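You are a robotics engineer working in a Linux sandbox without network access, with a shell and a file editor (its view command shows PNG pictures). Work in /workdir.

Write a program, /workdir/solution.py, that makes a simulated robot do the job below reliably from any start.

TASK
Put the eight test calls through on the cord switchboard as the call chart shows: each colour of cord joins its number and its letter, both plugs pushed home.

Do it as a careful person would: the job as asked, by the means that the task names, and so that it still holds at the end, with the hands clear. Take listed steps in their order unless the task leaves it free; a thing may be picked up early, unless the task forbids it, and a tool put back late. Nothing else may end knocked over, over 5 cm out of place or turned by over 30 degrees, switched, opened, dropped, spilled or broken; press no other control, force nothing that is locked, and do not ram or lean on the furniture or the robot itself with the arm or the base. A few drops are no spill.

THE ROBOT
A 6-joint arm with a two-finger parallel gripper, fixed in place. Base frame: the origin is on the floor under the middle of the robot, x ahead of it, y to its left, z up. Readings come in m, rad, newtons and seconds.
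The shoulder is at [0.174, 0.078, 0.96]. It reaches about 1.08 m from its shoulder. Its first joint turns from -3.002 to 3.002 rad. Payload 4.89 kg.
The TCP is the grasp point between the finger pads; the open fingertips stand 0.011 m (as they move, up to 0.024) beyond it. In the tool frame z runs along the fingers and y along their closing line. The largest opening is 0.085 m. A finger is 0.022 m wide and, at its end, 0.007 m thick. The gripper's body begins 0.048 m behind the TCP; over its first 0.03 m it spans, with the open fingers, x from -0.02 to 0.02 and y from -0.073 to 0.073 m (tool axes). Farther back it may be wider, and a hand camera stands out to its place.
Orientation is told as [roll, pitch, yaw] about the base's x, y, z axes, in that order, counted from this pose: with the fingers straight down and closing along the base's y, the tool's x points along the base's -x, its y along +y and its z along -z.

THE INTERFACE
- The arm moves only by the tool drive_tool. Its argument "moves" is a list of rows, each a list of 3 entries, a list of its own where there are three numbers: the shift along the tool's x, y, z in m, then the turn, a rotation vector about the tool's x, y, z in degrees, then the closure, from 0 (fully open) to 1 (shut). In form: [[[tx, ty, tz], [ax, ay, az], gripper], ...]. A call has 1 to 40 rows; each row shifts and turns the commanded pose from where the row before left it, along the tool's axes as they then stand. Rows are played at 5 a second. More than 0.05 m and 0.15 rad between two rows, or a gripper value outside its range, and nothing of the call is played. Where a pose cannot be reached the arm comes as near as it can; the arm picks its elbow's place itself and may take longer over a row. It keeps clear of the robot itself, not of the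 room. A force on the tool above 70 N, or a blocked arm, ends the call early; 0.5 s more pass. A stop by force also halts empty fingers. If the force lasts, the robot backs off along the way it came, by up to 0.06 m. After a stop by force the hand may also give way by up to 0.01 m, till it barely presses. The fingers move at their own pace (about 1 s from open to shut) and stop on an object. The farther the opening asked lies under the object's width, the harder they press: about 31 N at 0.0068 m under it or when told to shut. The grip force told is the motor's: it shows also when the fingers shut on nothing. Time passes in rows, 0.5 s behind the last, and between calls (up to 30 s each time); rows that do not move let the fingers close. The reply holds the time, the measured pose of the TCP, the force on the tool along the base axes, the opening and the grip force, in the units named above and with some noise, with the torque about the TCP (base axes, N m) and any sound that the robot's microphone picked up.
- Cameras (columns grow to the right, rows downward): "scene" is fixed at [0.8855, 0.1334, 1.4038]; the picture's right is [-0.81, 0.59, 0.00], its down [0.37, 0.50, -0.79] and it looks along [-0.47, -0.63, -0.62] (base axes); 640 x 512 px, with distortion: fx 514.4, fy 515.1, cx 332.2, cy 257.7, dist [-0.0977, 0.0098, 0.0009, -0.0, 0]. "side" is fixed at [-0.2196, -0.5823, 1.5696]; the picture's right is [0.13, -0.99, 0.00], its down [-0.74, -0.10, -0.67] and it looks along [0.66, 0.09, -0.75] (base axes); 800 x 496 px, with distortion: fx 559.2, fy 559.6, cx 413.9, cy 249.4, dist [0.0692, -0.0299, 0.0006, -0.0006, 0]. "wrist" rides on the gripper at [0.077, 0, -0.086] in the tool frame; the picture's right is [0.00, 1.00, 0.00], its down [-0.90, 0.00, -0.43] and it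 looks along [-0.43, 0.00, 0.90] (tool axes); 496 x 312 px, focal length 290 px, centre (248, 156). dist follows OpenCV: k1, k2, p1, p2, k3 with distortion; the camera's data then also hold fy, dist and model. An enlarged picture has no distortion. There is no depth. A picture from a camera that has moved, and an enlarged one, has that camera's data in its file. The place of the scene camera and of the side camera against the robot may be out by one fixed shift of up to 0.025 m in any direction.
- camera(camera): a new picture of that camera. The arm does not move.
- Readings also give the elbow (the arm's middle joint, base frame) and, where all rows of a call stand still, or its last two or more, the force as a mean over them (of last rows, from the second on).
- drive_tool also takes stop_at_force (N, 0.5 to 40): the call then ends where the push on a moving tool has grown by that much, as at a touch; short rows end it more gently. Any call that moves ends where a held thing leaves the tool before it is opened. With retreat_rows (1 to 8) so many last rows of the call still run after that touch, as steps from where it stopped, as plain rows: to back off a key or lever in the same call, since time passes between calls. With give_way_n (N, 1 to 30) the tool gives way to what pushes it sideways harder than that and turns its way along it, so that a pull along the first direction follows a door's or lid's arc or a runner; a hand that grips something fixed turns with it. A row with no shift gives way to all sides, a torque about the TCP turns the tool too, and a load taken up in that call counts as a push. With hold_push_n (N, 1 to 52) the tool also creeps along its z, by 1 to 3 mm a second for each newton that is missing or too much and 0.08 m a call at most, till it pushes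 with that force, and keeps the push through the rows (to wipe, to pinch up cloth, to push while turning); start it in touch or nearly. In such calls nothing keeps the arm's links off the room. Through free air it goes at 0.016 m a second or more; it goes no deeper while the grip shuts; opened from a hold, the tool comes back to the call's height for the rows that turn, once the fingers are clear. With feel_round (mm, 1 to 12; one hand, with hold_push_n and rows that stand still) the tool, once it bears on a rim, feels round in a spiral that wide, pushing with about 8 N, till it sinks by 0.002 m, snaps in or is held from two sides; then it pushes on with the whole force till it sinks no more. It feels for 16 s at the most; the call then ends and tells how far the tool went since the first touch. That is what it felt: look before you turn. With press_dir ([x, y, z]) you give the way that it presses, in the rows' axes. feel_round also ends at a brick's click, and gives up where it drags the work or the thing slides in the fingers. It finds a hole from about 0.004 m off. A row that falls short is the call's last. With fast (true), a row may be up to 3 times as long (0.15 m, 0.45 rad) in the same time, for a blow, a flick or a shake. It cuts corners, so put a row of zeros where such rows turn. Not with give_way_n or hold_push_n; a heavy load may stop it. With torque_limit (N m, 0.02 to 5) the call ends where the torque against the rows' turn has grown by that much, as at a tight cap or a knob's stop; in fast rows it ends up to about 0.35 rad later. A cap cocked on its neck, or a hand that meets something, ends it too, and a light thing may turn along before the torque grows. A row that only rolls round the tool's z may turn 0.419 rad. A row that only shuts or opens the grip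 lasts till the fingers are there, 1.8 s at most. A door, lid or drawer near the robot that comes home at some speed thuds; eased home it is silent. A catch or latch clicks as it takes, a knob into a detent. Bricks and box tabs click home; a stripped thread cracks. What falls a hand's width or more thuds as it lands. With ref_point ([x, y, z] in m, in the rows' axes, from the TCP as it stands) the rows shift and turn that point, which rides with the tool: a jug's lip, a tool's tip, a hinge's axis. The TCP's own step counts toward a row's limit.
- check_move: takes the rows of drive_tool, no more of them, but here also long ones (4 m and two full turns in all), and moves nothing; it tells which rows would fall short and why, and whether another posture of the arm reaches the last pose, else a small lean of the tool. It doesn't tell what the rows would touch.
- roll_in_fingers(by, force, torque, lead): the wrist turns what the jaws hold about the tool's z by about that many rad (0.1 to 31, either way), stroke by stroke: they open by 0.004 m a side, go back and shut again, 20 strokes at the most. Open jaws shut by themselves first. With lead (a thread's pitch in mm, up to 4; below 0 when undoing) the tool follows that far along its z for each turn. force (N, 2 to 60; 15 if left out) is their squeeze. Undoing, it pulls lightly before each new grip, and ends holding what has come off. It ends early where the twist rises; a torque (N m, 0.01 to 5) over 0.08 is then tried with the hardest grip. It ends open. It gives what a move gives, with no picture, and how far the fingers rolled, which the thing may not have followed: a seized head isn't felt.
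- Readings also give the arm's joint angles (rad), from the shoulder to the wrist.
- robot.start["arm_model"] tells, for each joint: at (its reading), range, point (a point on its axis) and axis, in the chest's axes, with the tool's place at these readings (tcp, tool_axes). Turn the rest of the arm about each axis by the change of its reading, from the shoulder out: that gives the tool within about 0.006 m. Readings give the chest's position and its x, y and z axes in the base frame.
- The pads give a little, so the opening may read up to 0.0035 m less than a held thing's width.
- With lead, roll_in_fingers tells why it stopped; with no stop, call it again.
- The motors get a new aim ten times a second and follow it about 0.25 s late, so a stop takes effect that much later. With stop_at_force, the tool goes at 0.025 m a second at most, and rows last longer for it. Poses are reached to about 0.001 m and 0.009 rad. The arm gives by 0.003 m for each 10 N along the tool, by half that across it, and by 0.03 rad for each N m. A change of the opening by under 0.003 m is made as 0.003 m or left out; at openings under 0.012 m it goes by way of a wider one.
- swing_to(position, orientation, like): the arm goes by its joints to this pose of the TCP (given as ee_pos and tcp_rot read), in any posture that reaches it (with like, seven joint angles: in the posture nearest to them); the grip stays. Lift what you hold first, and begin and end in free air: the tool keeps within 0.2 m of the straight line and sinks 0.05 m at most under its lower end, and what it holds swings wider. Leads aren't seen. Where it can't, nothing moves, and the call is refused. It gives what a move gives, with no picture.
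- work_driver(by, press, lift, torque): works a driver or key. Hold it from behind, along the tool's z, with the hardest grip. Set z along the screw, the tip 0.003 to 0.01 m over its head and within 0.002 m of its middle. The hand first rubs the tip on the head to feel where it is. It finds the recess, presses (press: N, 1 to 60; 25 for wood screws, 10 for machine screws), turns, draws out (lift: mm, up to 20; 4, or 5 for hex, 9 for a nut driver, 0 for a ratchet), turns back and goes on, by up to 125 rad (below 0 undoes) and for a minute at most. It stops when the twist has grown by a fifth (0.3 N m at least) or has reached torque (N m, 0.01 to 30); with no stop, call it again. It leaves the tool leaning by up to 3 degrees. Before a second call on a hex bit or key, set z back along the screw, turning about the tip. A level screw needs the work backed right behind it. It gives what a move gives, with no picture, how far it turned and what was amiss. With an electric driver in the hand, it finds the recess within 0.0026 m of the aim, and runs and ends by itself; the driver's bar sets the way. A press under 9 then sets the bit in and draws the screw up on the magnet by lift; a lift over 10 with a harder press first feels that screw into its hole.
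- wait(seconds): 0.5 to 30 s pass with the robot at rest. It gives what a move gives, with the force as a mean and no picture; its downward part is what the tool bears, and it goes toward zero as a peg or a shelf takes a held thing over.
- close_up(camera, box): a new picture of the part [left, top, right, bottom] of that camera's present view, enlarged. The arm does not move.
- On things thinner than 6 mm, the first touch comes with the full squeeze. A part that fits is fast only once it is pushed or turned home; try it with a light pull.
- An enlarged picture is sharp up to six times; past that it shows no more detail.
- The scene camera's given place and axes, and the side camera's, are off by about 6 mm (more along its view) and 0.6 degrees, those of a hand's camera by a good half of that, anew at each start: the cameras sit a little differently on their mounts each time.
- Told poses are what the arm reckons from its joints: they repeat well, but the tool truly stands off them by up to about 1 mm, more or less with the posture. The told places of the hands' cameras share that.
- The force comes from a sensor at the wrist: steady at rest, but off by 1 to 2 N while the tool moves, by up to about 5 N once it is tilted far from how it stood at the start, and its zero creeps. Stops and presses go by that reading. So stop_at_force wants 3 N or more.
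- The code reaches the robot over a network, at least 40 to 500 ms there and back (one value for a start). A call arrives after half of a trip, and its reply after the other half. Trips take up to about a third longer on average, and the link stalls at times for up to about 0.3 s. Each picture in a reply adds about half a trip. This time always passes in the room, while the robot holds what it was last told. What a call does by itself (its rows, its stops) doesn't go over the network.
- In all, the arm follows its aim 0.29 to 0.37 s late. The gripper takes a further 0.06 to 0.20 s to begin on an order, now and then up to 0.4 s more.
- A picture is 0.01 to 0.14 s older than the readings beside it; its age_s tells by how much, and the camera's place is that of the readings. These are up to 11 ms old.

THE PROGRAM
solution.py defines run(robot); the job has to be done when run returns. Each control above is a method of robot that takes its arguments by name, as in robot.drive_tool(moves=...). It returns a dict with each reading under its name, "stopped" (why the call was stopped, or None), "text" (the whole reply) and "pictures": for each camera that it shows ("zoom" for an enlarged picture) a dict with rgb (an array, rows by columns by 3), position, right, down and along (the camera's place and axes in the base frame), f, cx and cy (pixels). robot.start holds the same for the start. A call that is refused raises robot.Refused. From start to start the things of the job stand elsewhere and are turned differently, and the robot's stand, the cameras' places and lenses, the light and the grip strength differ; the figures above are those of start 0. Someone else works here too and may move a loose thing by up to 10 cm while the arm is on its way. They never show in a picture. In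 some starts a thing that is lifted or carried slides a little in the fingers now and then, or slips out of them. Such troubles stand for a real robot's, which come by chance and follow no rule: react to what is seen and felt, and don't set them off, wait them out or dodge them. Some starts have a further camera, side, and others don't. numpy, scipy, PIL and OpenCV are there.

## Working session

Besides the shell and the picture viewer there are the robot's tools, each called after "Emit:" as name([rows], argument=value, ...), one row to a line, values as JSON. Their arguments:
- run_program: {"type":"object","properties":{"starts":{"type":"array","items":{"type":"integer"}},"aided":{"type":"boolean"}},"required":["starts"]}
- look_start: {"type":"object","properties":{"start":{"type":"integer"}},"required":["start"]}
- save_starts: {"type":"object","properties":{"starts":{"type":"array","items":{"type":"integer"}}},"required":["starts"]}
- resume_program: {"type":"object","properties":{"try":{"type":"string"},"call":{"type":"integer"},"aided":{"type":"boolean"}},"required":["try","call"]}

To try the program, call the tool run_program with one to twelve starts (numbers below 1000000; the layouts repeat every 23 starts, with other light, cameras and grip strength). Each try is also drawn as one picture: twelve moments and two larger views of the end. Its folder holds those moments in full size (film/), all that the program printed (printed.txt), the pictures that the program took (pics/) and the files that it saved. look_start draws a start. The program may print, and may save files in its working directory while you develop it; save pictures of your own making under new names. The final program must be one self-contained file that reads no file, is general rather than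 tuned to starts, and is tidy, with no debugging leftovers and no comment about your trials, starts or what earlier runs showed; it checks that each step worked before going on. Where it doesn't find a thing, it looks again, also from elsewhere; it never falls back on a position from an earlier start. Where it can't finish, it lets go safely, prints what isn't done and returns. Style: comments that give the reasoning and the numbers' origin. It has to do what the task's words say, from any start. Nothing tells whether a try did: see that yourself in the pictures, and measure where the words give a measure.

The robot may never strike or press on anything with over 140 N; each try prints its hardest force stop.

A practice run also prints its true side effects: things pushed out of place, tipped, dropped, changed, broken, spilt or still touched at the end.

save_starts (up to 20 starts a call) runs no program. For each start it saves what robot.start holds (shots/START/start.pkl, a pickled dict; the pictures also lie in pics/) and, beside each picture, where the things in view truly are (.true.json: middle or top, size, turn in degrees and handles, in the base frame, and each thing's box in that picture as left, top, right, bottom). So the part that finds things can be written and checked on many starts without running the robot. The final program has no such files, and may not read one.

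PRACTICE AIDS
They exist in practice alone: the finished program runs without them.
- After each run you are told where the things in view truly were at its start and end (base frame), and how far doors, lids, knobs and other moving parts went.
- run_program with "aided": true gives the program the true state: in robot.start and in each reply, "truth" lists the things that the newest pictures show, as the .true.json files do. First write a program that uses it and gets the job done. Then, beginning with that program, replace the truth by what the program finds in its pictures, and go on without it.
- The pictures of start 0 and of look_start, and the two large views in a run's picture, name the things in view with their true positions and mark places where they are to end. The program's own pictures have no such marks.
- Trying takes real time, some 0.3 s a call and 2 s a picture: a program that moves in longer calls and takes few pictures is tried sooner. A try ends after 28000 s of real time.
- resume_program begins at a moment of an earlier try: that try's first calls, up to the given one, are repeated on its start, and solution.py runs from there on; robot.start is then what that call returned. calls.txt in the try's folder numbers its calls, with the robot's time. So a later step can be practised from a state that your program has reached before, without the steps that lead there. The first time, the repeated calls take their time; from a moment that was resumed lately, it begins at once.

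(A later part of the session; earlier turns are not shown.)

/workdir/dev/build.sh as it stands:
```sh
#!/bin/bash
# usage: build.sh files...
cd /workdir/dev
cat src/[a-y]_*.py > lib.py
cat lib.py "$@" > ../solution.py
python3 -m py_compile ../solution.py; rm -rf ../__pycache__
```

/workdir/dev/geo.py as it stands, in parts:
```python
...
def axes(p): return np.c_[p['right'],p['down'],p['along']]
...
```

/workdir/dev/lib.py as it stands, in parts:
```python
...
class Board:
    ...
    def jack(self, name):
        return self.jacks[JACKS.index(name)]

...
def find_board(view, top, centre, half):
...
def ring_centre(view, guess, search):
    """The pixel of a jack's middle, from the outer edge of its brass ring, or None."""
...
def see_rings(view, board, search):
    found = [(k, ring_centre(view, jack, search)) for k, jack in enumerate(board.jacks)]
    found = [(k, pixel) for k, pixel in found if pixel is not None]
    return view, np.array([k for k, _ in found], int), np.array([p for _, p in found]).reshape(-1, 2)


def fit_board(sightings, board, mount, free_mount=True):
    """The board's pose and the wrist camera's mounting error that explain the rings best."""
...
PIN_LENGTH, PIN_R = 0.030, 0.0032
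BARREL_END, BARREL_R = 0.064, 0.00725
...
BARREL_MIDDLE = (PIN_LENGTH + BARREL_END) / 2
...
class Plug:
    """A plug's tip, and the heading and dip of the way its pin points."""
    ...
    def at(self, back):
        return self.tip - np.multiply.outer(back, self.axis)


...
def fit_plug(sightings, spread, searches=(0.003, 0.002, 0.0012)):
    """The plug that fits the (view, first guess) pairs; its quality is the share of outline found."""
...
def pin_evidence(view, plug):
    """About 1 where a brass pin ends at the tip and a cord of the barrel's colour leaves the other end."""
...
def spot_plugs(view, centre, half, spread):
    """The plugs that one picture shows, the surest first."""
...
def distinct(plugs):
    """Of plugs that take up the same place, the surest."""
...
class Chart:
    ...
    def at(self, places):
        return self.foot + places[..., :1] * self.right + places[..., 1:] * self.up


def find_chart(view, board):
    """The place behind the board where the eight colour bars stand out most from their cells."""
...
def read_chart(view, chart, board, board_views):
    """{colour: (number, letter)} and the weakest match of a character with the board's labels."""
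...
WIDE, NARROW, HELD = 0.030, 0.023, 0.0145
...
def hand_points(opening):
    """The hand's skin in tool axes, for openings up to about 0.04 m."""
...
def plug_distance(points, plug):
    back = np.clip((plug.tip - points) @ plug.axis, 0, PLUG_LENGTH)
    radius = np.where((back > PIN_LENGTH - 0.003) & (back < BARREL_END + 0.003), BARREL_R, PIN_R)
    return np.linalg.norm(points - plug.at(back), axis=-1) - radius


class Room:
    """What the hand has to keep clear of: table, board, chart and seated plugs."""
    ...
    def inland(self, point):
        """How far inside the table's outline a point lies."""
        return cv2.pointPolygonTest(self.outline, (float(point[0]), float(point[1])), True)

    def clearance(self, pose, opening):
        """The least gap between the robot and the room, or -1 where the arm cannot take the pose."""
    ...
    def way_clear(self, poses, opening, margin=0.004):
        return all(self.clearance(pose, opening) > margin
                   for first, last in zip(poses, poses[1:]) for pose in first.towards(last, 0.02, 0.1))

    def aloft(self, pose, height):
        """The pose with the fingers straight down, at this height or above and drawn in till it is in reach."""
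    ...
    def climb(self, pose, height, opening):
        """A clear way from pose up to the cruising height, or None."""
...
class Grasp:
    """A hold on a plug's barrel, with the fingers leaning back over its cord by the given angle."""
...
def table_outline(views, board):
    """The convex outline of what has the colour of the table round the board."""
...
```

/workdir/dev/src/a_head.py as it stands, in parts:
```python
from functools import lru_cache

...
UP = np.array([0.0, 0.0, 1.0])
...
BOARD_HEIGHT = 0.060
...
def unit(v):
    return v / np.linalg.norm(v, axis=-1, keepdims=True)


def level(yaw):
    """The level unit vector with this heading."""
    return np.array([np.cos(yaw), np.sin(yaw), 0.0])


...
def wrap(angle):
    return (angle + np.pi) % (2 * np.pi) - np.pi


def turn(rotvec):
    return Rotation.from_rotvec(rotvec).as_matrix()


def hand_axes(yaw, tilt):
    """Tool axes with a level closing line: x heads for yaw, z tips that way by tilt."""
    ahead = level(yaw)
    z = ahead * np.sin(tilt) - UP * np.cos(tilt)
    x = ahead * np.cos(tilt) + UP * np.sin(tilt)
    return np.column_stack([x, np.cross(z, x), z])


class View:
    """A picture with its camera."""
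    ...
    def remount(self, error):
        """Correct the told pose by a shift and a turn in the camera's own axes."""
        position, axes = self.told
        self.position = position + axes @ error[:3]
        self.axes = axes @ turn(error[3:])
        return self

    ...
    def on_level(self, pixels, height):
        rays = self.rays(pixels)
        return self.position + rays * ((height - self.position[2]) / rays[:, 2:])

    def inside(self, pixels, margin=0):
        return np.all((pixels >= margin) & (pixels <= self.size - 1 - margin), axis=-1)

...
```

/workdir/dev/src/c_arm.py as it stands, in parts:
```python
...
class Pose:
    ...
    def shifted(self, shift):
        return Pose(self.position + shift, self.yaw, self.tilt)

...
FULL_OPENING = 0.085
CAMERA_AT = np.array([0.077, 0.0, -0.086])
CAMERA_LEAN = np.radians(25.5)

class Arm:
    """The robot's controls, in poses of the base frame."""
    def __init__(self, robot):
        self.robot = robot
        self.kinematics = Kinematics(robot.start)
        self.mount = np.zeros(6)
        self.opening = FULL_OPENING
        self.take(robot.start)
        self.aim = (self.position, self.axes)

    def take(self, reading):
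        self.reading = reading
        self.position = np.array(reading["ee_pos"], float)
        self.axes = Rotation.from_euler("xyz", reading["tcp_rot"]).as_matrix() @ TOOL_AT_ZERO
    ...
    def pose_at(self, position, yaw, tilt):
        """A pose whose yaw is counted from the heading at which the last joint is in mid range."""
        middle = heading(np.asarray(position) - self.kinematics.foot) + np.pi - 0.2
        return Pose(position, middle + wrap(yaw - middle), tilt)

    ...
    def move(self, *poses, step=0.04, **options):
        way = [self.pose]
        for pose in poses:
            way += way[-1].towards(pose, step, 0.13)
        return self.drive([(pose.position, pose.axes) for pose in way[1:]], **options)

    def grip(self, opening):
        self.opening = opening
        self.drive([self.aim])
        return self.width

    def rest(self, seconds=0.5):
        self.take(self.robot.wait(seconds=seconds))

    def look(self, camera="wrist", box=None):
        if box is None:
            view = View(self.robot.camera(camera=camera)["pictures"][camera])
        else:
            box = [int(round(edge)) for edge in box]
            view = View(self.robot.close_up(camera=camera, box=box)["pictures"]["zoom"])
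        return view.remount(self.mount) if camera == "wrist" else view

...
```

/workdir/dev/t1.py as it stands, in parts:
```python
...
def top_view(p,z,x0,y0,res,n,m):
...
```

View /tmp/va.png

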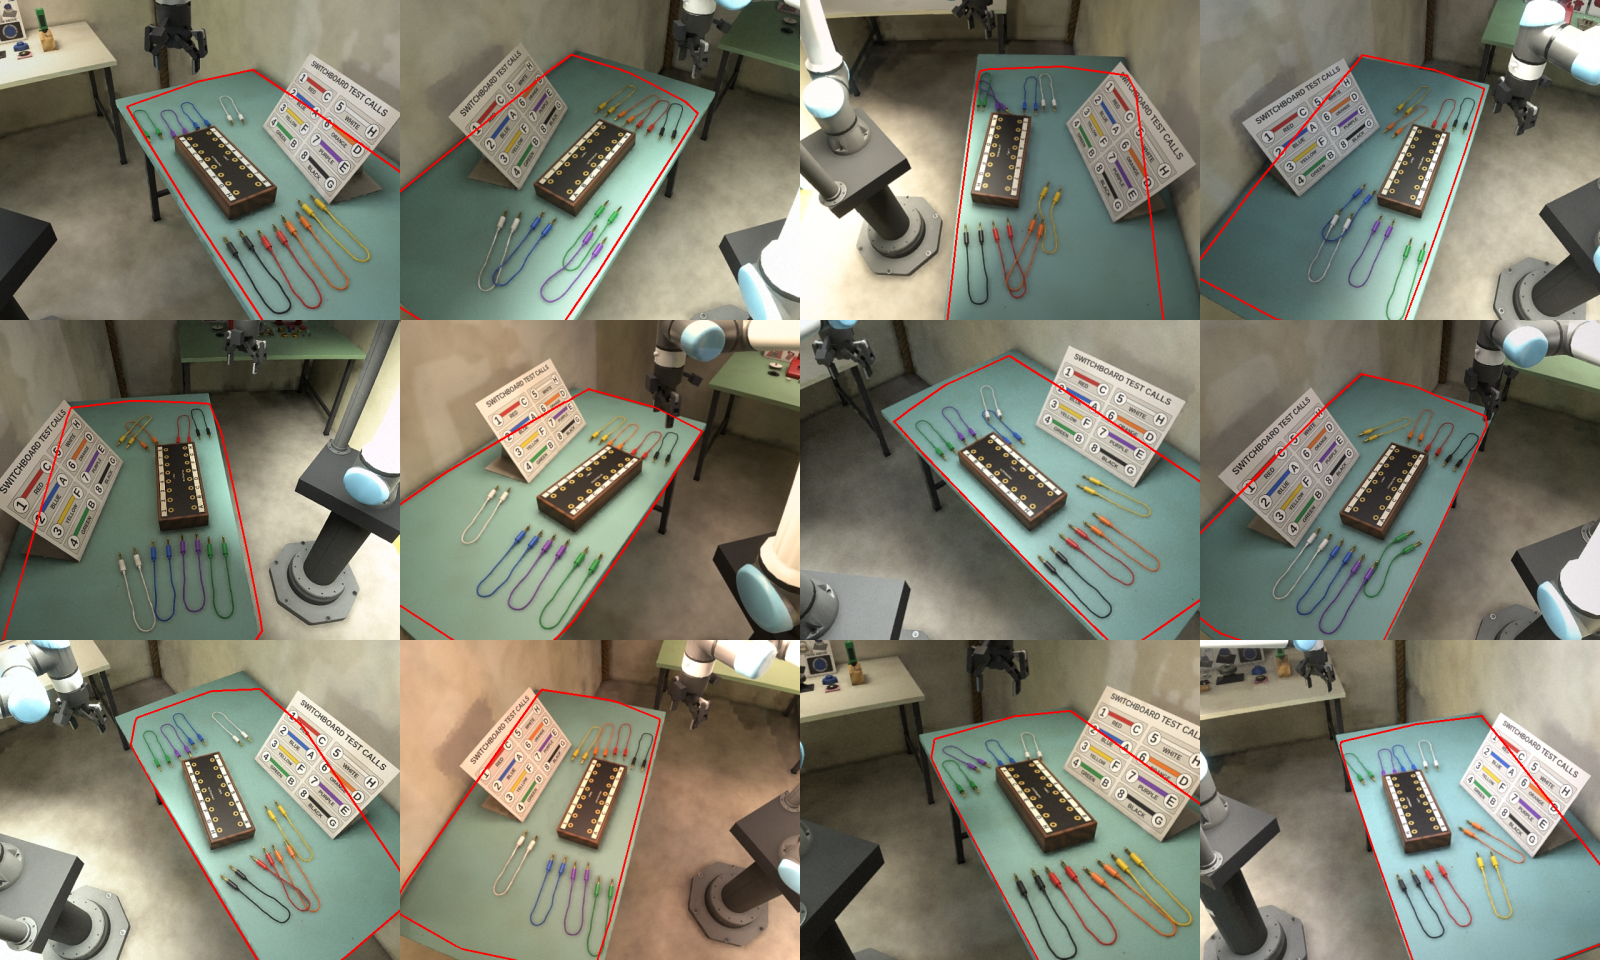

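```bash
cd /workdir/dev; python3 - <<'E'
s=open('src/c_arm.py').read()
i=s.index('    def look(self')
s=s[:i]+'''    def look(self, camera="wrist"):
        view = View(self.robot.camera(camera=camera)["pictures"][camera])
        return view.remount(self.mount) if camera == "wrist" else view

    def zoom(self, points, camera="wrist"):
        """An enlarged picture that shows these points, as far as the camera sees them."""
        whole = View(self.robot.start["pictures"][camera])
        if camera == "wrist":
            whole.told = (self.position + self.axes @ self.camera[0], self.axes @ self.camera[1])
            whole.remount(self.mount)
        pixels = whole.pixels(np.reshape(points, (-1, 3)))
        half = whole.size / 2 * np.clip(np.max(np.ptp(pixels, axis=0) / whole.size), 1 / 6, 1)
        middle = np.clip((pixels.min(0) + pixels.max(0)) / 2, half, whole.size - half)
        box = [int(round(edge)) for edge in (*(middle - half), *(middle + half))]
        view = View(self.robot.close_up(camera=camera, box=box)["pictures"]["zoom"])
        return view.remount(self.mount) if camera == "wrist" else view

    def looking_at(self, point, distance, yaw, tilt):
        """The pose from which the wrist camera sees point, a little above its middle and clear of the fingers."""
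        sight = hand_axes(yaw, tilt - SIGHT_LEAN)[:, 2]
        return self.pose_at(point - distance * sight - hand_axes(yaw, tilt) @ self.camera[0], yaw, tilt)
'''
s=s.replace('CAMERA_AT = np.array([0.077, 0.0, -0.086])\nCAMERA_LEAN = np.radians(25.5)','SIGHT_LEAN = np.radians(18)')
s=s.replace("        self.aim = (self.position, self.axes)\n\n    def take","        self.aim = (self.position, self.axes)\n        position, axes = View(robot.start[\"pictures\"][\"wrist\"]).told\n        self.camera = (self.axes.T @ (position - self.position), self.axes.T @ axes)\n\n    def take")
open('src/c_arm.py','w').write(s)
E
cat > src/g_job.py <<'E'

CRUISE = 0.32
HANG = 0.30
LYING = np.array([0.01, 0.01, 0.0005, 0.3, 0.005])
ANYHOW = np.array([0.03, 0.03, 0.02, 0.5, 0.3])
IN_HAND = np.array([0.004, 0.0005, 0.002, 0.02, 0.1])


class Setback(Exception):
    """A step did not work; the job looks again and goes on from what it then sees."""


def around(centre, half):
    return centre + half * np.array([[1, 0, 0], [-1, 0, 0], [0, 1, 0], [0, -1, 0]])


class Job:
    def __init__(self, robot):
        self.arm = Arm(robot)
        self.room = None
        self.calls = {}
        self.loose = []

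    @property
    def board(self):
        return self.room.board

    @property
    def front(self):
        """The heading from the numbers to the letters, which is towards the robot."""
        return self.board.yaw + np.pi / 2

    def on_table(self, x, y, height=BARREL_R):
        return self.board.centre + self.board.axes @ [x, y, height - BOARD_HEIGHT]

    # ---- getting about

    def travel(self, goal, height=CRUISE):
        here, opening = self.arm.pose, min(self.arm.opening, WIDE)
        up, down = self.room.climb(here, height, opening), self.room.climb(goal, height, opening)
        if down is None:
            raise Setback("no clear way to a pose")
        way = [*(up or [here, self.room.aloft(here, height)]), *down[::-1]]
        lowest = min(here.position[2], goal.position[2]) - self.board.table
        if lowest > height - 0.08 and self.room.way_clear([here, goal], opening):
            way = [here, goal]
        if not self.arm.move(*way[1:]):
            raise Setback("the arm was stopped on its way")

    def viewpoint(self, point, distance, sight):
        """A pose in reach from which the wrist camera sees point as nearly as possible along sight."""
        options = []
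        for yaw in self.front + np.radians(np.arange(-90, 91, 15)):
            for tilt in np.radians(np.arange(-45, 50, 6)):
                miss = np.arccos(np.clip(hand_axes(yaw, tilt - SIGHT_LEAN)[:, 2] @ unit(sight), -1, 1))
                options.append((miss + 0.05 * abs(wrap(yaw - self.arm.pose.yaw)), yaw, tilt))
        for _, yaw, tilt in sorted(options):
            pose = self.arm.looking_at(point, distance, yaw, tilt)
            if self.room.clearance(pose, WIDE) > 0.02 and self.room.climb(pose, CRUISE, WIDE):
                return pose
        raise Setback("no place to look from")

    # ---- taking stock

    def find_things(self):
        arm, start = self.arm, self.arm.robot.start
        found = [find_board(View(picture), 0.80, arm.kinematics.foot + [0.25, -0.3, 0], 0.9)
                 for name, picture in start["pictures"].items() if name != "wrist"]
        self.room = Room(arm.kinematics, max(found, key=lambda pair: pair[0])[1])
        self.travel(arm.looking_at(self.board.centre, 0.36, self.front, 0))
        views = [arm.look()]
        self.room.board = find_board(views[0], self.board.top, self.board.centre, 0.3)[1]
        self.travel(arm.looking_at(self.on_table(0, -0.33, 0.18), 0.5, self.front, np.radians(-40)))
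        self.room.chart = find_chart(arm.look(), self.board)[1]
        labels = []
        for shift, distance, yaw, tilt in ((0.07, 0.25, 70, 35), (0.11, 0.22, 0, 12), (0, 0.2, 0, -30),
                                           (-0.11, 0.22, 0, 12), (-0.07, 0.25, -70, 35)):
            point = self.board.centre + shift * self.board.axes[:, 0]
            self.travel(arm.looking_at(point, distance, self.front + np.radians(yaw), np.radians(tilt)), 0.15)
            views.append(arm.look())
        for search in (0.012, 0.003):
            rings = [see_rings(view.remount(arm.mount), self.board, search) for view in views]
            self.room.board, arm.mount, self.fit_error = fit_board(rings, self.board, np.zeros(6))
        self.travel(self.viewpoint(self.board.centre, 0.42, -UP))
        labels = [arm.zoom(around(self.board.centre + side * 0.075 * self.board.axes[:, 0], 0.08)) for side in (-1, 1)]
        chart = self.room.chart
        self.travel(self.viewpoint(chart.at(np.array([0, 0.17])), 0.5, np.cross(chart.up, chart.right)))
        view = arm.zoom(chart.at(np.array([[-0.23, -0.02], [0.23, -0.02], [-0.23, 0.28], [0.23, 0.28]])))
        self.chart_score, self.room.chart = find_chart(view, self.board)
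        self.calls, self.weakest = read_chart(view, self.room.chart, self.board, labels)

    def survey(self):
        """Look over the whole table for loose plugs."""
        plugs, views = [], []
        for x, y, tiles in ((-0.28, -0.03, ((0, 0.12), (0, -0.11))), (0, -0.08, ((0, 0.24), (0, -0.1))),
                            (0.28, -0.03, ((0, 0.12), (0, -0.11)))):
            self.travel(self.viewpoint(self.on_table(x, y), 0.48, -UP))
            views.append(self.arm.look())
            for dx, dy in tiles:
                centre = self.on_table(x + dx, y + dy)
                plugs += spot_plugs(self.arm.zoom(around(centre, 0.135)), centre, 0.22, LYING)
        if self.room.outline is None:
            self.room.outline = table_outline(views, self.board)
        plugs = [plug for plug in distinct(plugs) if self.room.distance(plug.middle) > 0]
        self.loose = [plug for colour in self.calls
                      for plug in [p for p in plugs if p.colour == colour][:2 - self.seated_count(colour)]]

    def seated_count(self, colour):
        return list(self.room.seated.values()).count(colour)

    def locate(self, colour, near, half=0.11):
        """The plugs of this colour near a place, measured from two directions."""
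        seen = []
        toward = unit((near - self.arm.kinematics.foot) * [1, 1, 0])
        outward = unit((near - self.board.centre) * [1, 1, 0])
        for sight in (0.7 * toward - 0.3 * outward - UP, -UP):
            self.travel(self.viewpoint(near, 0.42, sight))
            view = self.arm.zoom(around(near, half))
            seen.append((view, spot_plugs(view, near, 1.6 * half, ANYHOW * [1, 1, 0.3, 1, 0.5])))
        (side_view, side_plugs), (top_view, top_plugs) = seen
        found = []
        for plug in top_plugs:
            pairs = [fit_plug([(top_view, plug), (side_view, other)], ANYHOW) for other in side_plugs
                     if other.colour == plug.colour and other.axis @ plug.axis > 0.7
                     and np.linalg.norm(other.middle - plug.middle) < 0.05]
            best = max(pairs, key=lambda pair: pair.quality, default=None)
            if best is None or best.quality < 0.8 * plug.quality:
                best = fit_plug([(top_view, self.laid_flat(plug, top_view))], LYING)
            best.score, best.view = plug.score, top_view
            found.append(best)
        wanted = [plug for plug in found if plug.colour == colour and plug.score > 0.45][:2 - self.seated_count(colour)]
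        self.loose = [plug for plug in self.loose if plug.colour != colour
                      and not top_view.inside(top_view.pixels(plug.middle), 50)]
        self.loose += wanted + [plug for plug in found if plug.colour != colour and plug.score > 0.5]
        return wanted

    def laid_flat(self, plug, view):
        middle = view.on_level(view.pixels(plug.middle), self.board.table + BARREL_R)[0]
        return Plug([*(middle + BARREL_MIDDLE * level(plug.yaw)), plug.yaw, 0], plug.colour)

    def settled(self, plug):
        """A plug that is nearly level with the table lies on it."""
        lying = self.board.table + BARREL_R
        if abs(plug.middle[2] - lying) < 0.002 and abs(plug.dip) < 0.07 or plug.middle[2] < lying:
            return Plug([*(plug.middle + BARREL_MIDDLE * level(plug.yaw))[:2], lying, plug.yaw, 0], plug.colour)
        return plug

    # ---- planning

    def grasp_pose(self, grasp):
        return self.arm.pose_at(grasp.position, grasp.yaw, grasp.tilt)

    def grasp_gap(self, grasp, opening):
        """How much room the fingers have beside the other loose plugs."""
        points = grasp.position + hand_points(opening) @ hand_axes(grasp.yaw, grasp.tilt).T
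        return min([plug_distance(points, other).min() for other in self.loose
                    if 0.005 < np.linalg.norm(other.middle - grasp.plug.middle) < 0.15], default=1)

    def workable(self, grasp):
        """The opening with which this grasp can be made, or None."""
        pose = self.grasp_pose(grasp)
        for opening in (WIDE, NARROW)[:1 if abs(grasp.skew) > 0.2 else 2]:
            if self.room.clearance(pose, opening) > 0.003 and self.grasp_gap(grasp, opening) > 0:
                if self.room.climb(self.before(pose), CRUISE, opening) and self.room.way_clear([self.before(pose), pose], opening, 0.002):
                    return opening
        return None

    @staticmethod
    def before(pose):
        return pose.shifted(0.025 * UP - 0.015 * pose.axes[:, 2])

    def seat_pose(self, held, lean, jack, yaw, height=0.0):
        """The pose that has the held plug upright, with its tip this high over the jack."""
        frame = hand_axes(yaw, lean - np.pi / 2) @ hand_axes(0, lean).T
        upright = turn(np.cross(level(yaw), UP) * (held.dip))
        pose = self.arm.pose_at(self.board.jack(jack) + height * UP - upright @ frame @ held.tip, yaw, lean - np.pi / 2 + held.dip)
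        return pose

    def seat_yaw(self, held, lean, jack):
        """The heading for the hand at a jack that is nearest to the board's front, or None."""
        for swing in (0, 15, -15, 30, -30, 45, -45, 60, -60, 80, -80):
            yaw = self.front + np.radians(swing)
            home = self.seat_pose(held, lean, jack, yaw, -PIN_LENGTH)
            if self.room.clearance(home, 0.024) > 0.003 and self.room.climb(home.shifted(0.05 * UP), CRUISE, HELD):
                return yaw
        return None

    def direct_grasp(self, plugs, jack):
        """The best (grasp, opening) from which one of the plugs can go straight into the jack."""
        leans = (55, 60, 50) if jack.isdigit() else (45, 55, 35, 28, 22)
        for skew in (0, 8, -8, 15, -15):
            for lean in np.radians(leans):
                for plug in plugs:
                    grasp = Grasp(self.settled(plug), lean, self.board.table, np.radians(skew))
                    opening = self.workable(grasp)
                    if opening and self.seat_yaw(grasp.held, lean, jack) is not None:
                        return grasp, opening
        return None

    def any_grasp(self, plugs):
        for skew in (0, 12, -12, 25, -25, 35, -35):
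            for lean in np.radians((20, -20, 35, -35, 8, -8, 50, -50)):
                for plug in plugs:
                    grasp = Grasp(self.settled(plug), lean, self.board.table, np.radians(skew))
                    opening = self.workable(grasp)
                    if opening:
                        return grasp, opening
        return None

    def elbow_room(self, plug):
        """The least gap between a lying plug and the other loose plugs with their cords."""
        line = plug.at(np.linspace(0, 0.09, 7))
        others = [other.at(np.linspace(0, 0.22, 15)) for other in self.loose if other.colour != plug.colour]
        return np.linalg.norm(line[:, None] - np.vstack(others), axis=-1).min() if others else 1

    def landing(self, colour, jack):
        """Where the far plug of a cord is best laid down, with its tail towards the jack; and how good that is."""
        options = []
        end = 0 if self.board.local(self.board.jack(jack))[0] > 0 else np.pi
        for swing in np.radians(np.arange(-40, 41, 4)):
            for reach in (0.30, 0.27):
                yaw = self.board.yaw + end + swing
                plug = Plug([*(self.board.jack(jack) + reach * level(yaw))[:2], self.board.table + BARREL_R, yaw, 0], colour)
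                reachable = np.linalg.norm((plug.tip - self.arm.kinematics.foot)[:2])
                merit = (min(self.room.inland(plug.tip) / 0.12, 1) * min(self.room.distance(plug.tip) / 0.12, 1)
                         * min(0.5 + self.elbow_room(plug) / 0.1, 1) * np.clip((0.92 - reachable) / 0.12, 0, 1))
                options.append((merit - 0.1 * abs(swing) + 0.3 * (reach - 0.30), plug))
        return max(options, key=lambda option: option[0])

    # ---- handling

    def in_hand(self, view, held, lean):
        """The held plug as this picture shows it, in the frame in which it was meant to lie level."""
        frame = hand_axes(0, lean) @ self.arm.axes.T
        local = copy(view)
        local.position, local.axes = frame @ (view.position - self.arm.position), frame @ view.axes
        self.local_view = local
        return fit_plug([(local, held)], IN_HAND)

    def held_points(self, held, lean):
        frame = self.arm.axes @ hand_axes(0, lean).T
        return self.arm.position + held.at(np.array([-0.012, 0.08])) @ frame.T

    def pick(self, grasp, opening):
        arm = self.arm
        arm.opening = opening
        self.travel(self.before(self.grasp_pose(grasp)))
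        plug = grasp.plug
        view = arm.zoom(plug.at(np.array([-0.015, 0.085])))
        flat = plug.dip == 0
        seen = fit_plug([(view, plug)], LYING if flat else np.array([0.003, 0.003, 0.001, 0.1, 0.02]), (0.004, 0.002, 0.0012))
        self.log("pregrasp", (seen.middle - plug.middle) * 1000, "q %.2f ev %.2f" % (seen.quality, pin_evidence(view, seen)))
        if seen.quality < 0.45:
            raise Setback("the plug is no longer where it was")
        grasp = Grasp(self.settled(seen), grasp.lean, self.board.table, grasp.skew)
        pose = self.grasp_pose(grasp)
        arm.move(pose.shifted(0.016 * UP), step=0.02)
        arm.rest()
        idle = arm.force
        arm.move(pose, step=0.004, stop_at_force=8)
        self.log("down", arm.force - idle, (arm.position - pose.position) * 1000, arm.reading["stopped"])
        width = arm.grip(0)
        self.log("grip", width, arm.reading["gripper_force"], arm.force - idle)
        if abs(width - HELD) > 0.003:
            arm.grip(opening)
            arm.move(self.before(arm.pose))
            raise Setback("the fingers did not close on the barrel")
        return grasp

    def seat(self, grasp, jack, yaw):
        arm, held, lean = self.arm, grasp.held, grasp.lean
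        arm.move(self.seat_pose(held, lean, jack, yaw, 0.016), step=0.02)
        arm.rest()
        if arm.width < HELD - 0.004:
            raise Setback("the plug slipped out of the fingers")
        view = arm.zoom(np.vstack([self.held_points(held, lean), around(self.board.jack(jack), 0.012)]))
        seen = self.in_hand(view, held, lean)
        ring = ring_centre(view, self.board.jack(jack), 0.003)
        self.log("hand", (seen.tip - held.tip) * 1000, np.degrees(seen.dip).round(1), "q %.2f" % seen.quality, "ring",
                 None if ring is None else self.board.axes.T @ (view.on_level(ring, self.board.top)[0] - self.board.jack(jack)) * 1000)
        if seen.quality > 0.5 and np.linalg.norm(seen.tip - held.tip) > 0.0025:
            held = seen
        mouth = self.seat_pose(held, lean, jack, yaw)
        arm.move(mouth.shifted(0.003 * UP), step=0.01)
        idle = arm.force
        for depth in (0.010, 0.028, 0.033, 0.037, 0.041, 0.045):
            went = arm.move(mouth.shifted(-depth * UP), step=0.004, stop_at_force=10 if depth < 0.02 else 35)
            sunk = mouth.position[2] - arm.position[2]
            self.log("in", depth, round(sunk * 1000, 1), self.board.axes.T @ (arm.force - idle), arm.reading.get("heard"), arm.reading["stopped"])
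            if not went or "snap" in str(arm.reading.get("heard")):
                break
        if sunk < 0.008:
            arm.move(mouth.shifted(0.05 * UP))
            raise Setback("the pin missed the jack")
        arm.aim = (np.append(arm.aim[0][:2], arm.position[2]), arm.aim[1])
        arm.grip(0.024)
        self.room.seated[jack] = held.colour
        arm.move(arm.pose.shifted(-0.09 * arm.pose.axes[:, 2]), step=0.02)

    def first_plug(self, grasp, opening, jack):
        arm = self.arm
        _, landing = self.landing(grasp.plug.colour, jack)
        grasp = self.pick(grasp, opening)
        yaw = self.seat_yaw(grasp.held, grasp.lean, jack)
        hover = self.seat_pose(grasp.held, grasp.lean, jack, yaw, 0.06)

        def over(point, height):
            return self.seat_pose(grasp.held, grasp.lean, jack, yaw).shifted(
                np.append(point[:2], self.board.table + height) - self.board.jack(jack))

        rise = self.room.climb(arm.pose, 0.2, HELD)
        way = [*rise[1:], over(grasp.plug.tip, HANG)]
        same_side = self.board.local(grasp.plug.tip)[0] * self.board.local(landing.tip)[0] > 0
        if not same_side:
            way += [over(grasp.plug.tip, HANG + 0.2), over(landing.tip, HANG + 0.2)]
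        arm.move(*way, over(landing.tip, HANG), step=0.025)
        arm.rest(1.5)
        self.film(landing.tip + 0.15 * UP)
        start, end = landing.tip, self.board.jack(jack)
        arm.move(over(0.8 * start + 0.2 * end, 0.19), over(0.3 * start + 0.7 * end, 0.19), step=0.02)
        self.film(landing.tip + 0.05 * UP)
        arm.move(over(end, 0.17), hover, step=0.02)
        self.seat(grasp, jack, yaw)
        self.loose = [plug for plug in self.loose if plug.colour != landing.colour] + [landing]

    def second_plug(self, grasp, opening, jack):
        grasp = self.pick(grasp, opening)
        yaw = self.seat_yaw(grasp.held, grasp.lean, jack)
        hover = self.seat_pose(grasp.held, grasp.lean, jack, yaw, 0.06)
        rise = self.room.climb(self.arm.pose, 0.2, HELD)
        self.arm.move(*rise[1:], hover.shifted(0.08 * UP), hover, step=0.025)
        self.seat(grasp, jack, yaw)

    def fetch(self, grasp, opening, jack):
        """Lay a plug that cannot be taken straight to its jack where it can be."""
        plug, options = grasp.plug, []
        for x in np.arange(-0.42, 0.43, 0.02):
            for y in np.arange(-0.2, 0.11, 0.02):
                for swing in (0, 0.4, -0.4, 0.8, -0.8):
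                    moved = Plug([*self.on_table(x, y), plug.yaw + swing, 0], plug.colour)
                    cost = np.linalg.norm(moved.middle - plug.middle) + 0.05 * abs(swing)
                    if cost < 0.3:
                        options.append((cost + max(0, 0.05 - self.elbow_room(moved)) * 3, len(options), moved))
        for _, _, moved in sorted(options):
            if self.room.inland(moved.middle) < 0.06 or self.room.distance(moved.tip) < 0.04:
                continue
            astray = [Plug(moved.pose + [*(0.02 * level(way)), 0, 0], plug.colour) for way in (0, 1.6, 3.1, 4.7)]
            laying = Grasp(moved, grasp.lean, self.board.table)
            if all(self.room.clearance(self.grasp_pose(Grasp(other, np.radians(55), self.board.table)), WIDE) > 0.004
                   for other in astray) and self.workable(laying):
                break
        else:
            raise Setback("no free place on the table")
        self.pick(grasp, opening)
        down = self.grasp_pose(laying)
        lifted = self.room.climb(self.arm.pose, 0.1, HELD)
        self.arm.move(*lifted[1:], self.room.aloft(down, 0.1), self.before(down), step=0.025)
        self.arm.move(down.shifted(0.001 * UP), step=0.006, stop_at_force=8)
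        self.arm.grip(WIDE)
        self.arm.move(self.before(self.arm.pose))
        self.loose = [other for other in self.loose if np.linalg.norm(other.middle - plug.middle) > 0.005] + [moved]

    def step(self, colour):
        """Bring this colour's call one step further."""
        jacks = [jack for jack in self.calls[colour] if jack not in self.room.seated]
        known = [plug.middle for plug in self.loose if plug.colour == colour]
        plugs = self.locate(colour, np.append(np.mean(known, axis=0)[:2], self.board.table + BARREL_R)) if known else []
        self.log("located", colour, [(self.board.local(p.tip).round(3).tolist(), round(np.degrees(wrap(p.yaw - self.board.yaw))), round(np.degrees(p.dip), 1), round(p.quality, 2)) for p in plugs],
                 "expected", [self.board.local(k).round(3).tolist() for k in known])
        if not plugs:
            self.survey()
            raise Setback(f"no loose {colour} plug in sight")
        plugs.sort(key=lambda plug: self.board.local(plug.middle)[1])
        direct = self.direct_grasp(plugs, jacks[0])
        if direct:
            self.log("direct", jacks[0], np.degrees([direct[0].lean, direct[0].skew]), direct[1])
            (self.first_plug if len(jacks) == 2 else self.second_plug)(*direct, jacks[0])
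            return
        other = self.any_grasp(plugs)
        if other is None:
            raise Setback(f"no way to take hold of a {colour} plug")
        self.log("fetch", np.degrees([other[0].lean, other[0].skew]), other[1])
        self.fetch(*other, jacks[0])
E
sed -i 's/^from functools/from copy import copy\nfrom functools/' src/a_head.py
cat > dbg.py <<'E'

import pickle, time, traceback
np.set_printoptions(precision=2,suppress=True,linewidth=200)
LOG=open('log.txt','w'); VIEWS=[]; CALLS=[0]
def _log(self,*a):
    print('[%d t%.0f]'%(CALLS[0],self.arm.reading['t']),*[x.round(2).tolist() if isinstance(x,np.ndarray) else x for x in a],file=LOG,flush=True)
Job.log=_log
def _film(self,X,half=0.25):
    for c in ('scene','side'):
        if c in self.arm.robot.start['pictures']: self.arm.zoom(np.vstack([around(X,half),X+UP*half,X-UP*half*0.6]),c)
Job.film=_film
class Counting:
    def __init__(s,r): s.r=r; s.start=r.start; s.Refused=r.Refused
    def __getattr__(s,n):
        f=getattr(s.r,n)
        def g(**k):
            CALLS[0]+=1; out=f(**k)
            if n=='drive_tool' and (out['stopped'] or 'out of reach' in out['text'] or out.get('heard') not in (None,'snap',['snap'])): print('   call',CALLS[0],out['stopped'],'REACH' if 'out of reach' in out['text'] else '',out.get('heard'),out['wrist_force'],file=LOG,flush=True)
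            return out
        return g
def run(robot):
    job=Job(Counting(robot))
    try:
        job.find_things()
        job.log('board',job.board.pose.round(4).tolist(),(job.arm.mount*1000),'err %.2f chart %.2f weakest %.2f'%(job.fit_error*1000,job.chart_score,job.weakest),''.join(k[:2]+v[0]+v[1]+' ' for k,v in job.calls.items()))
        pickle.dump((job.board.pose,job.arm.mount,job.room.chart.foot,job.room.chart.yaw),open('state.pkl','wb'))
        job.survey()
        job.log('survey',' '.join('%s%.2f%s'%(p.colour[:3],p.score,'' if (job.board.centre-p.middle)@p.axis>0 else 'R') for p in job.loose))
        for colour in ORDER:
            for attempt in range(4):
                if job.seated_count(colour)==2: break
                try: job.step(colour)
                except Setback as e:
                    job.log('SETBACK',e)
                    if job.arm.opening==0: return
            job.film(job.board.centre,0.3)
    except Exception: traceback.print_exc()
    finally: print(job.room.seated,job.arm.reading['t'])
E
echo "ORDER=['orange','green','black']" > order.py; ./build.sh order.py dbg.py
```

```text
(no output)
```

Emit:
run_program(starts=[0,1,2,9], aided=true)

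```text
start 0: the program ran to its end; ended at 6 s after 4 calls; force stops 0; side effects: none; picture: runs/012_start0/film.png
truly, at the start (base frame, m): red patch cord middle [0.185, -0.786, 0.743]; red patch plug middle [0.265, -0.692, 0.747], turned -51.0 degrees; red patch plug middle [0.293, -0.726, 0.747], turned 130.0 degrees; blue patch cord middle [0.791, -0.313, 0.743]; blue patch plug middle [0.687, -0.381, 0.747], turned 133.0 degrees; blue patch plug middle [0.717, -0.413, 0.747], turned 134.0 degrees; yellow patch cord middle [0.311, -0.925, 0.743]; yellow patch plug middle [0.372, -0.816, 0.747], turned 141.0 degrees; yellow patch plug middle [0.406, -0.844, 0.747], turned -39.0 degrees; green patch cord middle [0.669, -0.201, 0.743]; green patch plug middle [0.568, -0.272, 0.747], turned -45.0 degrees; green patch plug middle [0.599, -0.303, 0.747], turned 135.0 degrees; white patch cord middle [0.845, -0.373, 0.743]; white patch plug middle [0.773, -0.474, 0.747], turned -26.0 degrees; white patch plug middle [0.813, -0.493, 0.747], turned 155.0 degrees; orange patch cord middle [0.259, -0.847, 0.743]
truly, at the end (base frame, m): red patch cord middle [0.185, -0.786, 0.743]; red patch plug middle [0.265, -0.692, 0.747], turned -51.0 degrees; red patch plug middle [0.293, -0.726, 0.747], turned 130.0 degrees; blue patch cord middle [0.791, -0.313, 0.743]; blue patch plug middle [0.687, -0.381, 0.747], turned 133.0 degrees; blue patch plug middle [0.717, -0.413, 0.747], turned 134.0 degrees; yellow patch cord middle [0.311, -0.925, 0.743]; yellow patch plug middle [0.372, -0.816, 0.747], turned 141.0 degrees; yellow patch plug middle [0.406, -0.844, 0.747], turned -39.0 degrees; green patch cord middle [0.669, -0.201, 0.743];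 green patch plug middle [0.568, -0.272, 0.747], turned -45.0 degrees; green patch plug middle [0.599, -0.303, 0.747], turned 135.0 degrees; white patch cord middle [0.845, -0.373, 0.743]; white patch plug middle [0.773, -0.474, 0.747], turned -26.0 degrees; white patch plug middle [0.813, -0.493, 0.747], turned 155.0 degrees; orange patch cord middle [0.259, -0.847, 0.743]
Traceback (most recent call last):
  File "solution.py", line 1203, in run
    job.find_things()
    ~~~~~~~~~~~~~~~^^
  File "solution.py", line 874, in find_things
    self.travel(arm.looking_at(point, distance, self.front + np.radians(yaw), np.radians(tilt)), 0.15)
    ~~~~~~~~~~~^^^^^^^^^^^^^^^^^^^^^^^^^^^^^^^^^^^^^^^^^^^^^^^^^^^^^^^^^^^^^^^^^^^^^^^^^^^^^^^^^^^^^^^
  File "solution.py", line 837, in travel
    raise Setback("no clear way to a pose")
<run_path>.Setback: no clear way to a pose
{} 6.0

start 1: the program ran to its end; ended at 136 s after 78 calls; force stops 0; side effects: sb orange b is still touched; picture: runs/012_start1/film.png
truly, at the start (base frame, m): red patch cord middle [0.234, -0.806, 0.743]; red patch plug middle [0.316, -0.713, 0.747], turned -52.0 degrees; red patch plug middle [0.343, -0.747, 0.747], turned 129.0 degrees; blue patch cord middle [0.855, -0.327, 0.743]; blue patch plug middle [0.748, -0.389, 0.747], turned 131.0 degrees; blue patch plug middle [0.776, -0.423, 0.747], turned 131.0 degrees; yellow patch cord middle [0.387, -0.902, 0.743]; yellow patch plug middle [0.458, -0.8, 0.747], turned 135.0 degrees; yellow patch plug middle [0.489, -0.832, 0.747], turned -45.0 degrees; green patch cord middle [0.745, -0.176, 0.743]; green patch plug middle [0.64, -0.243, 0.747], turned -48.0 degrees; green patch plug middle [0.67, -0.275, 0.747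], turned 133.0 degrees; white patch cord middle [0.95, -0.453, 0.743]; white patch plug middle [0.832, -0.491, 0.747], turned -62.0 degrees; white patch plug middle [0.853, -0.53, 0.747], turned 118.0 degrees; orange patch cord middle [0.3, -0.858, 0.743]
truly, at the end (base frame, m): red patch cord middle [0.228, -0.798, 0.743]; red patch plug middle [0.316, -0.713, 0.747], turned -52.0 degrees; red patch plug middle [0.344, -0.75, 0.747], turned 117.0 degrees; blue patch cord middle [0.855, -0.327, 0.743]; blue patch plug middle [0.748, -0.389, 0.747], turned 131.0 degrees; blue patch plug middle [0.776, -0.423, 0.747], turned 131.0 degrees; yellow patch cord middle [0.387, -0.902, 0.743]; yellow patch plug middle [0.458, -0.8, 0.747], turned 135.0 degrees; yellow patch plug middle [0.489, -0.832, 0.747], turned -45.0 degrees; green patch cord middle [0.745, -0.176, 0.743]; green patch plug middle [0.64, -0.243, 0.747], turned -48.0 degrees; green patch plug middle [0.67, -0.275, 0.747], turned 133.0 degrees; white patch cord middle [0.95, -0.453, 0.743]; white patch plug middle [0.832, -0.491, 0.747], turned -62.0 degrees; white patch plug middle [0.853, -0.53, 0.747], turned 118.0 degrees; orange patch cord middle [0.567, -0.578, 0.918]
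{'6': 'orange'} 136.1

start 2: the program ran to its end; ended at 92 s after 55 calls; force stops 0; side effects: sb orange a is still touched; picture: runs/012_start2/film.png
truly, at the start (base frame, m): red patch cord middle [0.174, -0.737, 0.743]; red patch plug middle [0.25, -0.64, 0.747], turned -49.0 degrees; red patch plug middle [0.279, -0.673, 0.747], turned 132.0 degrees; blue patch cord middle [0.786, -0.254, 0.744]; blue patch plug middle [0.69, -0.327, 0.747], turned -43.0 degrees; blue patch plug middle [0.719, -0.362, 0.747], turned -40.0 degrees; yellow patch cord middle [0.283, -0.846, 0.744]; yellow patch plug middle [0.372, -0.763, 0.747], turned 127.0 degrees; yellow patch plug middle [0.4, -0.797, 0.747], turned 123.0 degrees; green patch cord middle [0.567, -0.163, 0.742]; green patch plug middle [0.496, -0.265, 0.747], turned 156.0 degrees; green patch plug middle [0.536, -0.283, 0.747], turned 156.0 degrees; white patch cord middle [0.85, -0.312, 0.743]; white patch plug middle [0.744, -0.376, 0.747], turned -50.0 degrees; white patch plug middle [0.772, -0.409, 0.747], turned 131.0 degrees; orange patch cord middle [0.253, -0.796, 0.744]
truly, at the end (base frame, m): red patch cord middle [0.174, -0.737, 0.743]; red patch plug middle [0.25, -0.64, 0.747], turned -49.0 degrees; red patch plug middle [0.279, -0.673, 0.747], turned 132.0 degrees; blue patch cord middle [0.786, -0.254, 0.744]; blue patch plug middle [0.69, -0.327, 0.747], turned -43.0 degrees; blue patch plug middle [0.719, -0.362, 0.747], turned -40.0 degrees; yellow patch cord middle [0.378, -0.683, 0.751]; yellow patch plug middle [0.402, -0.799, 0.747], turned 3.0 degrees; yellow patch plug middle [0.386, -0.804, 0.747], turned 8.0 degrees; green patch cord middle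 [0.567, -0.163, 0.742]; green patch plug middle [0.496, -0.265, 0.747], turned 156.0 degrees; green patch plug middle [0.536, -0.283, 0.747], turned 156.0 degrees; white patch cord middle [0.85, -0.312, 0.743]; white patch plug middle [0.744, -0.376, 0.747], turned -50.0 degrees; white patch plug middle [0.772, -0.409, 0.747], turned 131.0 degrees; orange patch cord middle [0.415, -0.606, 0.852]
{} 91.5

start 9: the program ran to its end; ended at 362 s after 199 calls; force stops 0; side effects: none; picture: runs/012_start9/film.png
truly, at the start (base frame, m): red patch cord middle [0.133, -0.784, 0.743]; red patch plug middle [0.2, -0.68, 0.747], turned -44.0 degrees; red patch plug middle [0.232, -0.711, 0.747], turned 137.0 degrees; blue patch cord middle [0.71, -0.31, 0.743]; blue patch plug middle [0.615, -0.391, 0.747], turned 141.0 degrees; blue patch plug middle [0.649, -0.419, 0.747], turned 141.0 degrees; yellow patch cord middle [0.246, -0.931, 0.743]; yellow patch plug middle [0.316, -0.829, 0.747], turned 136.0 degrees; yellow patch plug middle [0.347, -0.859, 0.747], turned -45.0 degrees; green patch cord middle [0.567, -0.199, 0.743]; green patch plug middle [0.469, -0.275, 0.747], turned -42.0 degrees; green patch plug middle [0.502, -0.305, 0.747], turned 138.0 degrees; white patch cord middle [0.772, -0.497, 0.743]; white patch plug middle [0.695, -0.595, 0.747], turned -29.0 degrees; white patch plug middle [0.734, -0.616, 0.747], turned 152.0 degrees; orange patch cord middle [0.208, -0.858, 0.743]
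truly, at the end (base frame, m): red patch cord middle [0.133, -0.784, 0.743]; red patch plug middle [0.2, -0.68, 0.747], turned -42.0 degrees; red patch plug middle [0.232, -0.711, 0.747], turned 137.0 degrees; blue patch cord middle [0.709, -0.31, 0.743]; blue patch plug middle [0.616, -0.391, 0.747], turned -37.0 degrees; blue patch plug middle [0.65, -0.419, 0.747], turned -38.0 degrees; yellow patch cord middle [0.246, -0.931, 0.743]; yellow patch plug middle [0.316, -0.829, 0.747], turned 136.0 degrees; yellow patch plug middle [0.347, -0.859, 0.747], turned -45.0 degrees; green patch cord middle [0.515, -0.546, 0.838]; green patch plug middle [0.471, -0.467, 0.808], turned 73.0 degrees; green patch plug middle [0.452, -0.571, 0.808], turned 127.0 degrees; white patch cord middle [0.774, -0.499, 0.743]; white patch plug middle [0.695, -0.595, 0.747], turned 148.0 degrees; white patch plug middle [0.734, -0.616, 0.747], turned 152.0 degrees; orange patch cord middle [0.447, -0.58, 0.831]
{'6': 'orange', 'D': 'orange', '4': 'green', 'B': 'green', '8': 'black', 'G': 'black'} 361.8
```

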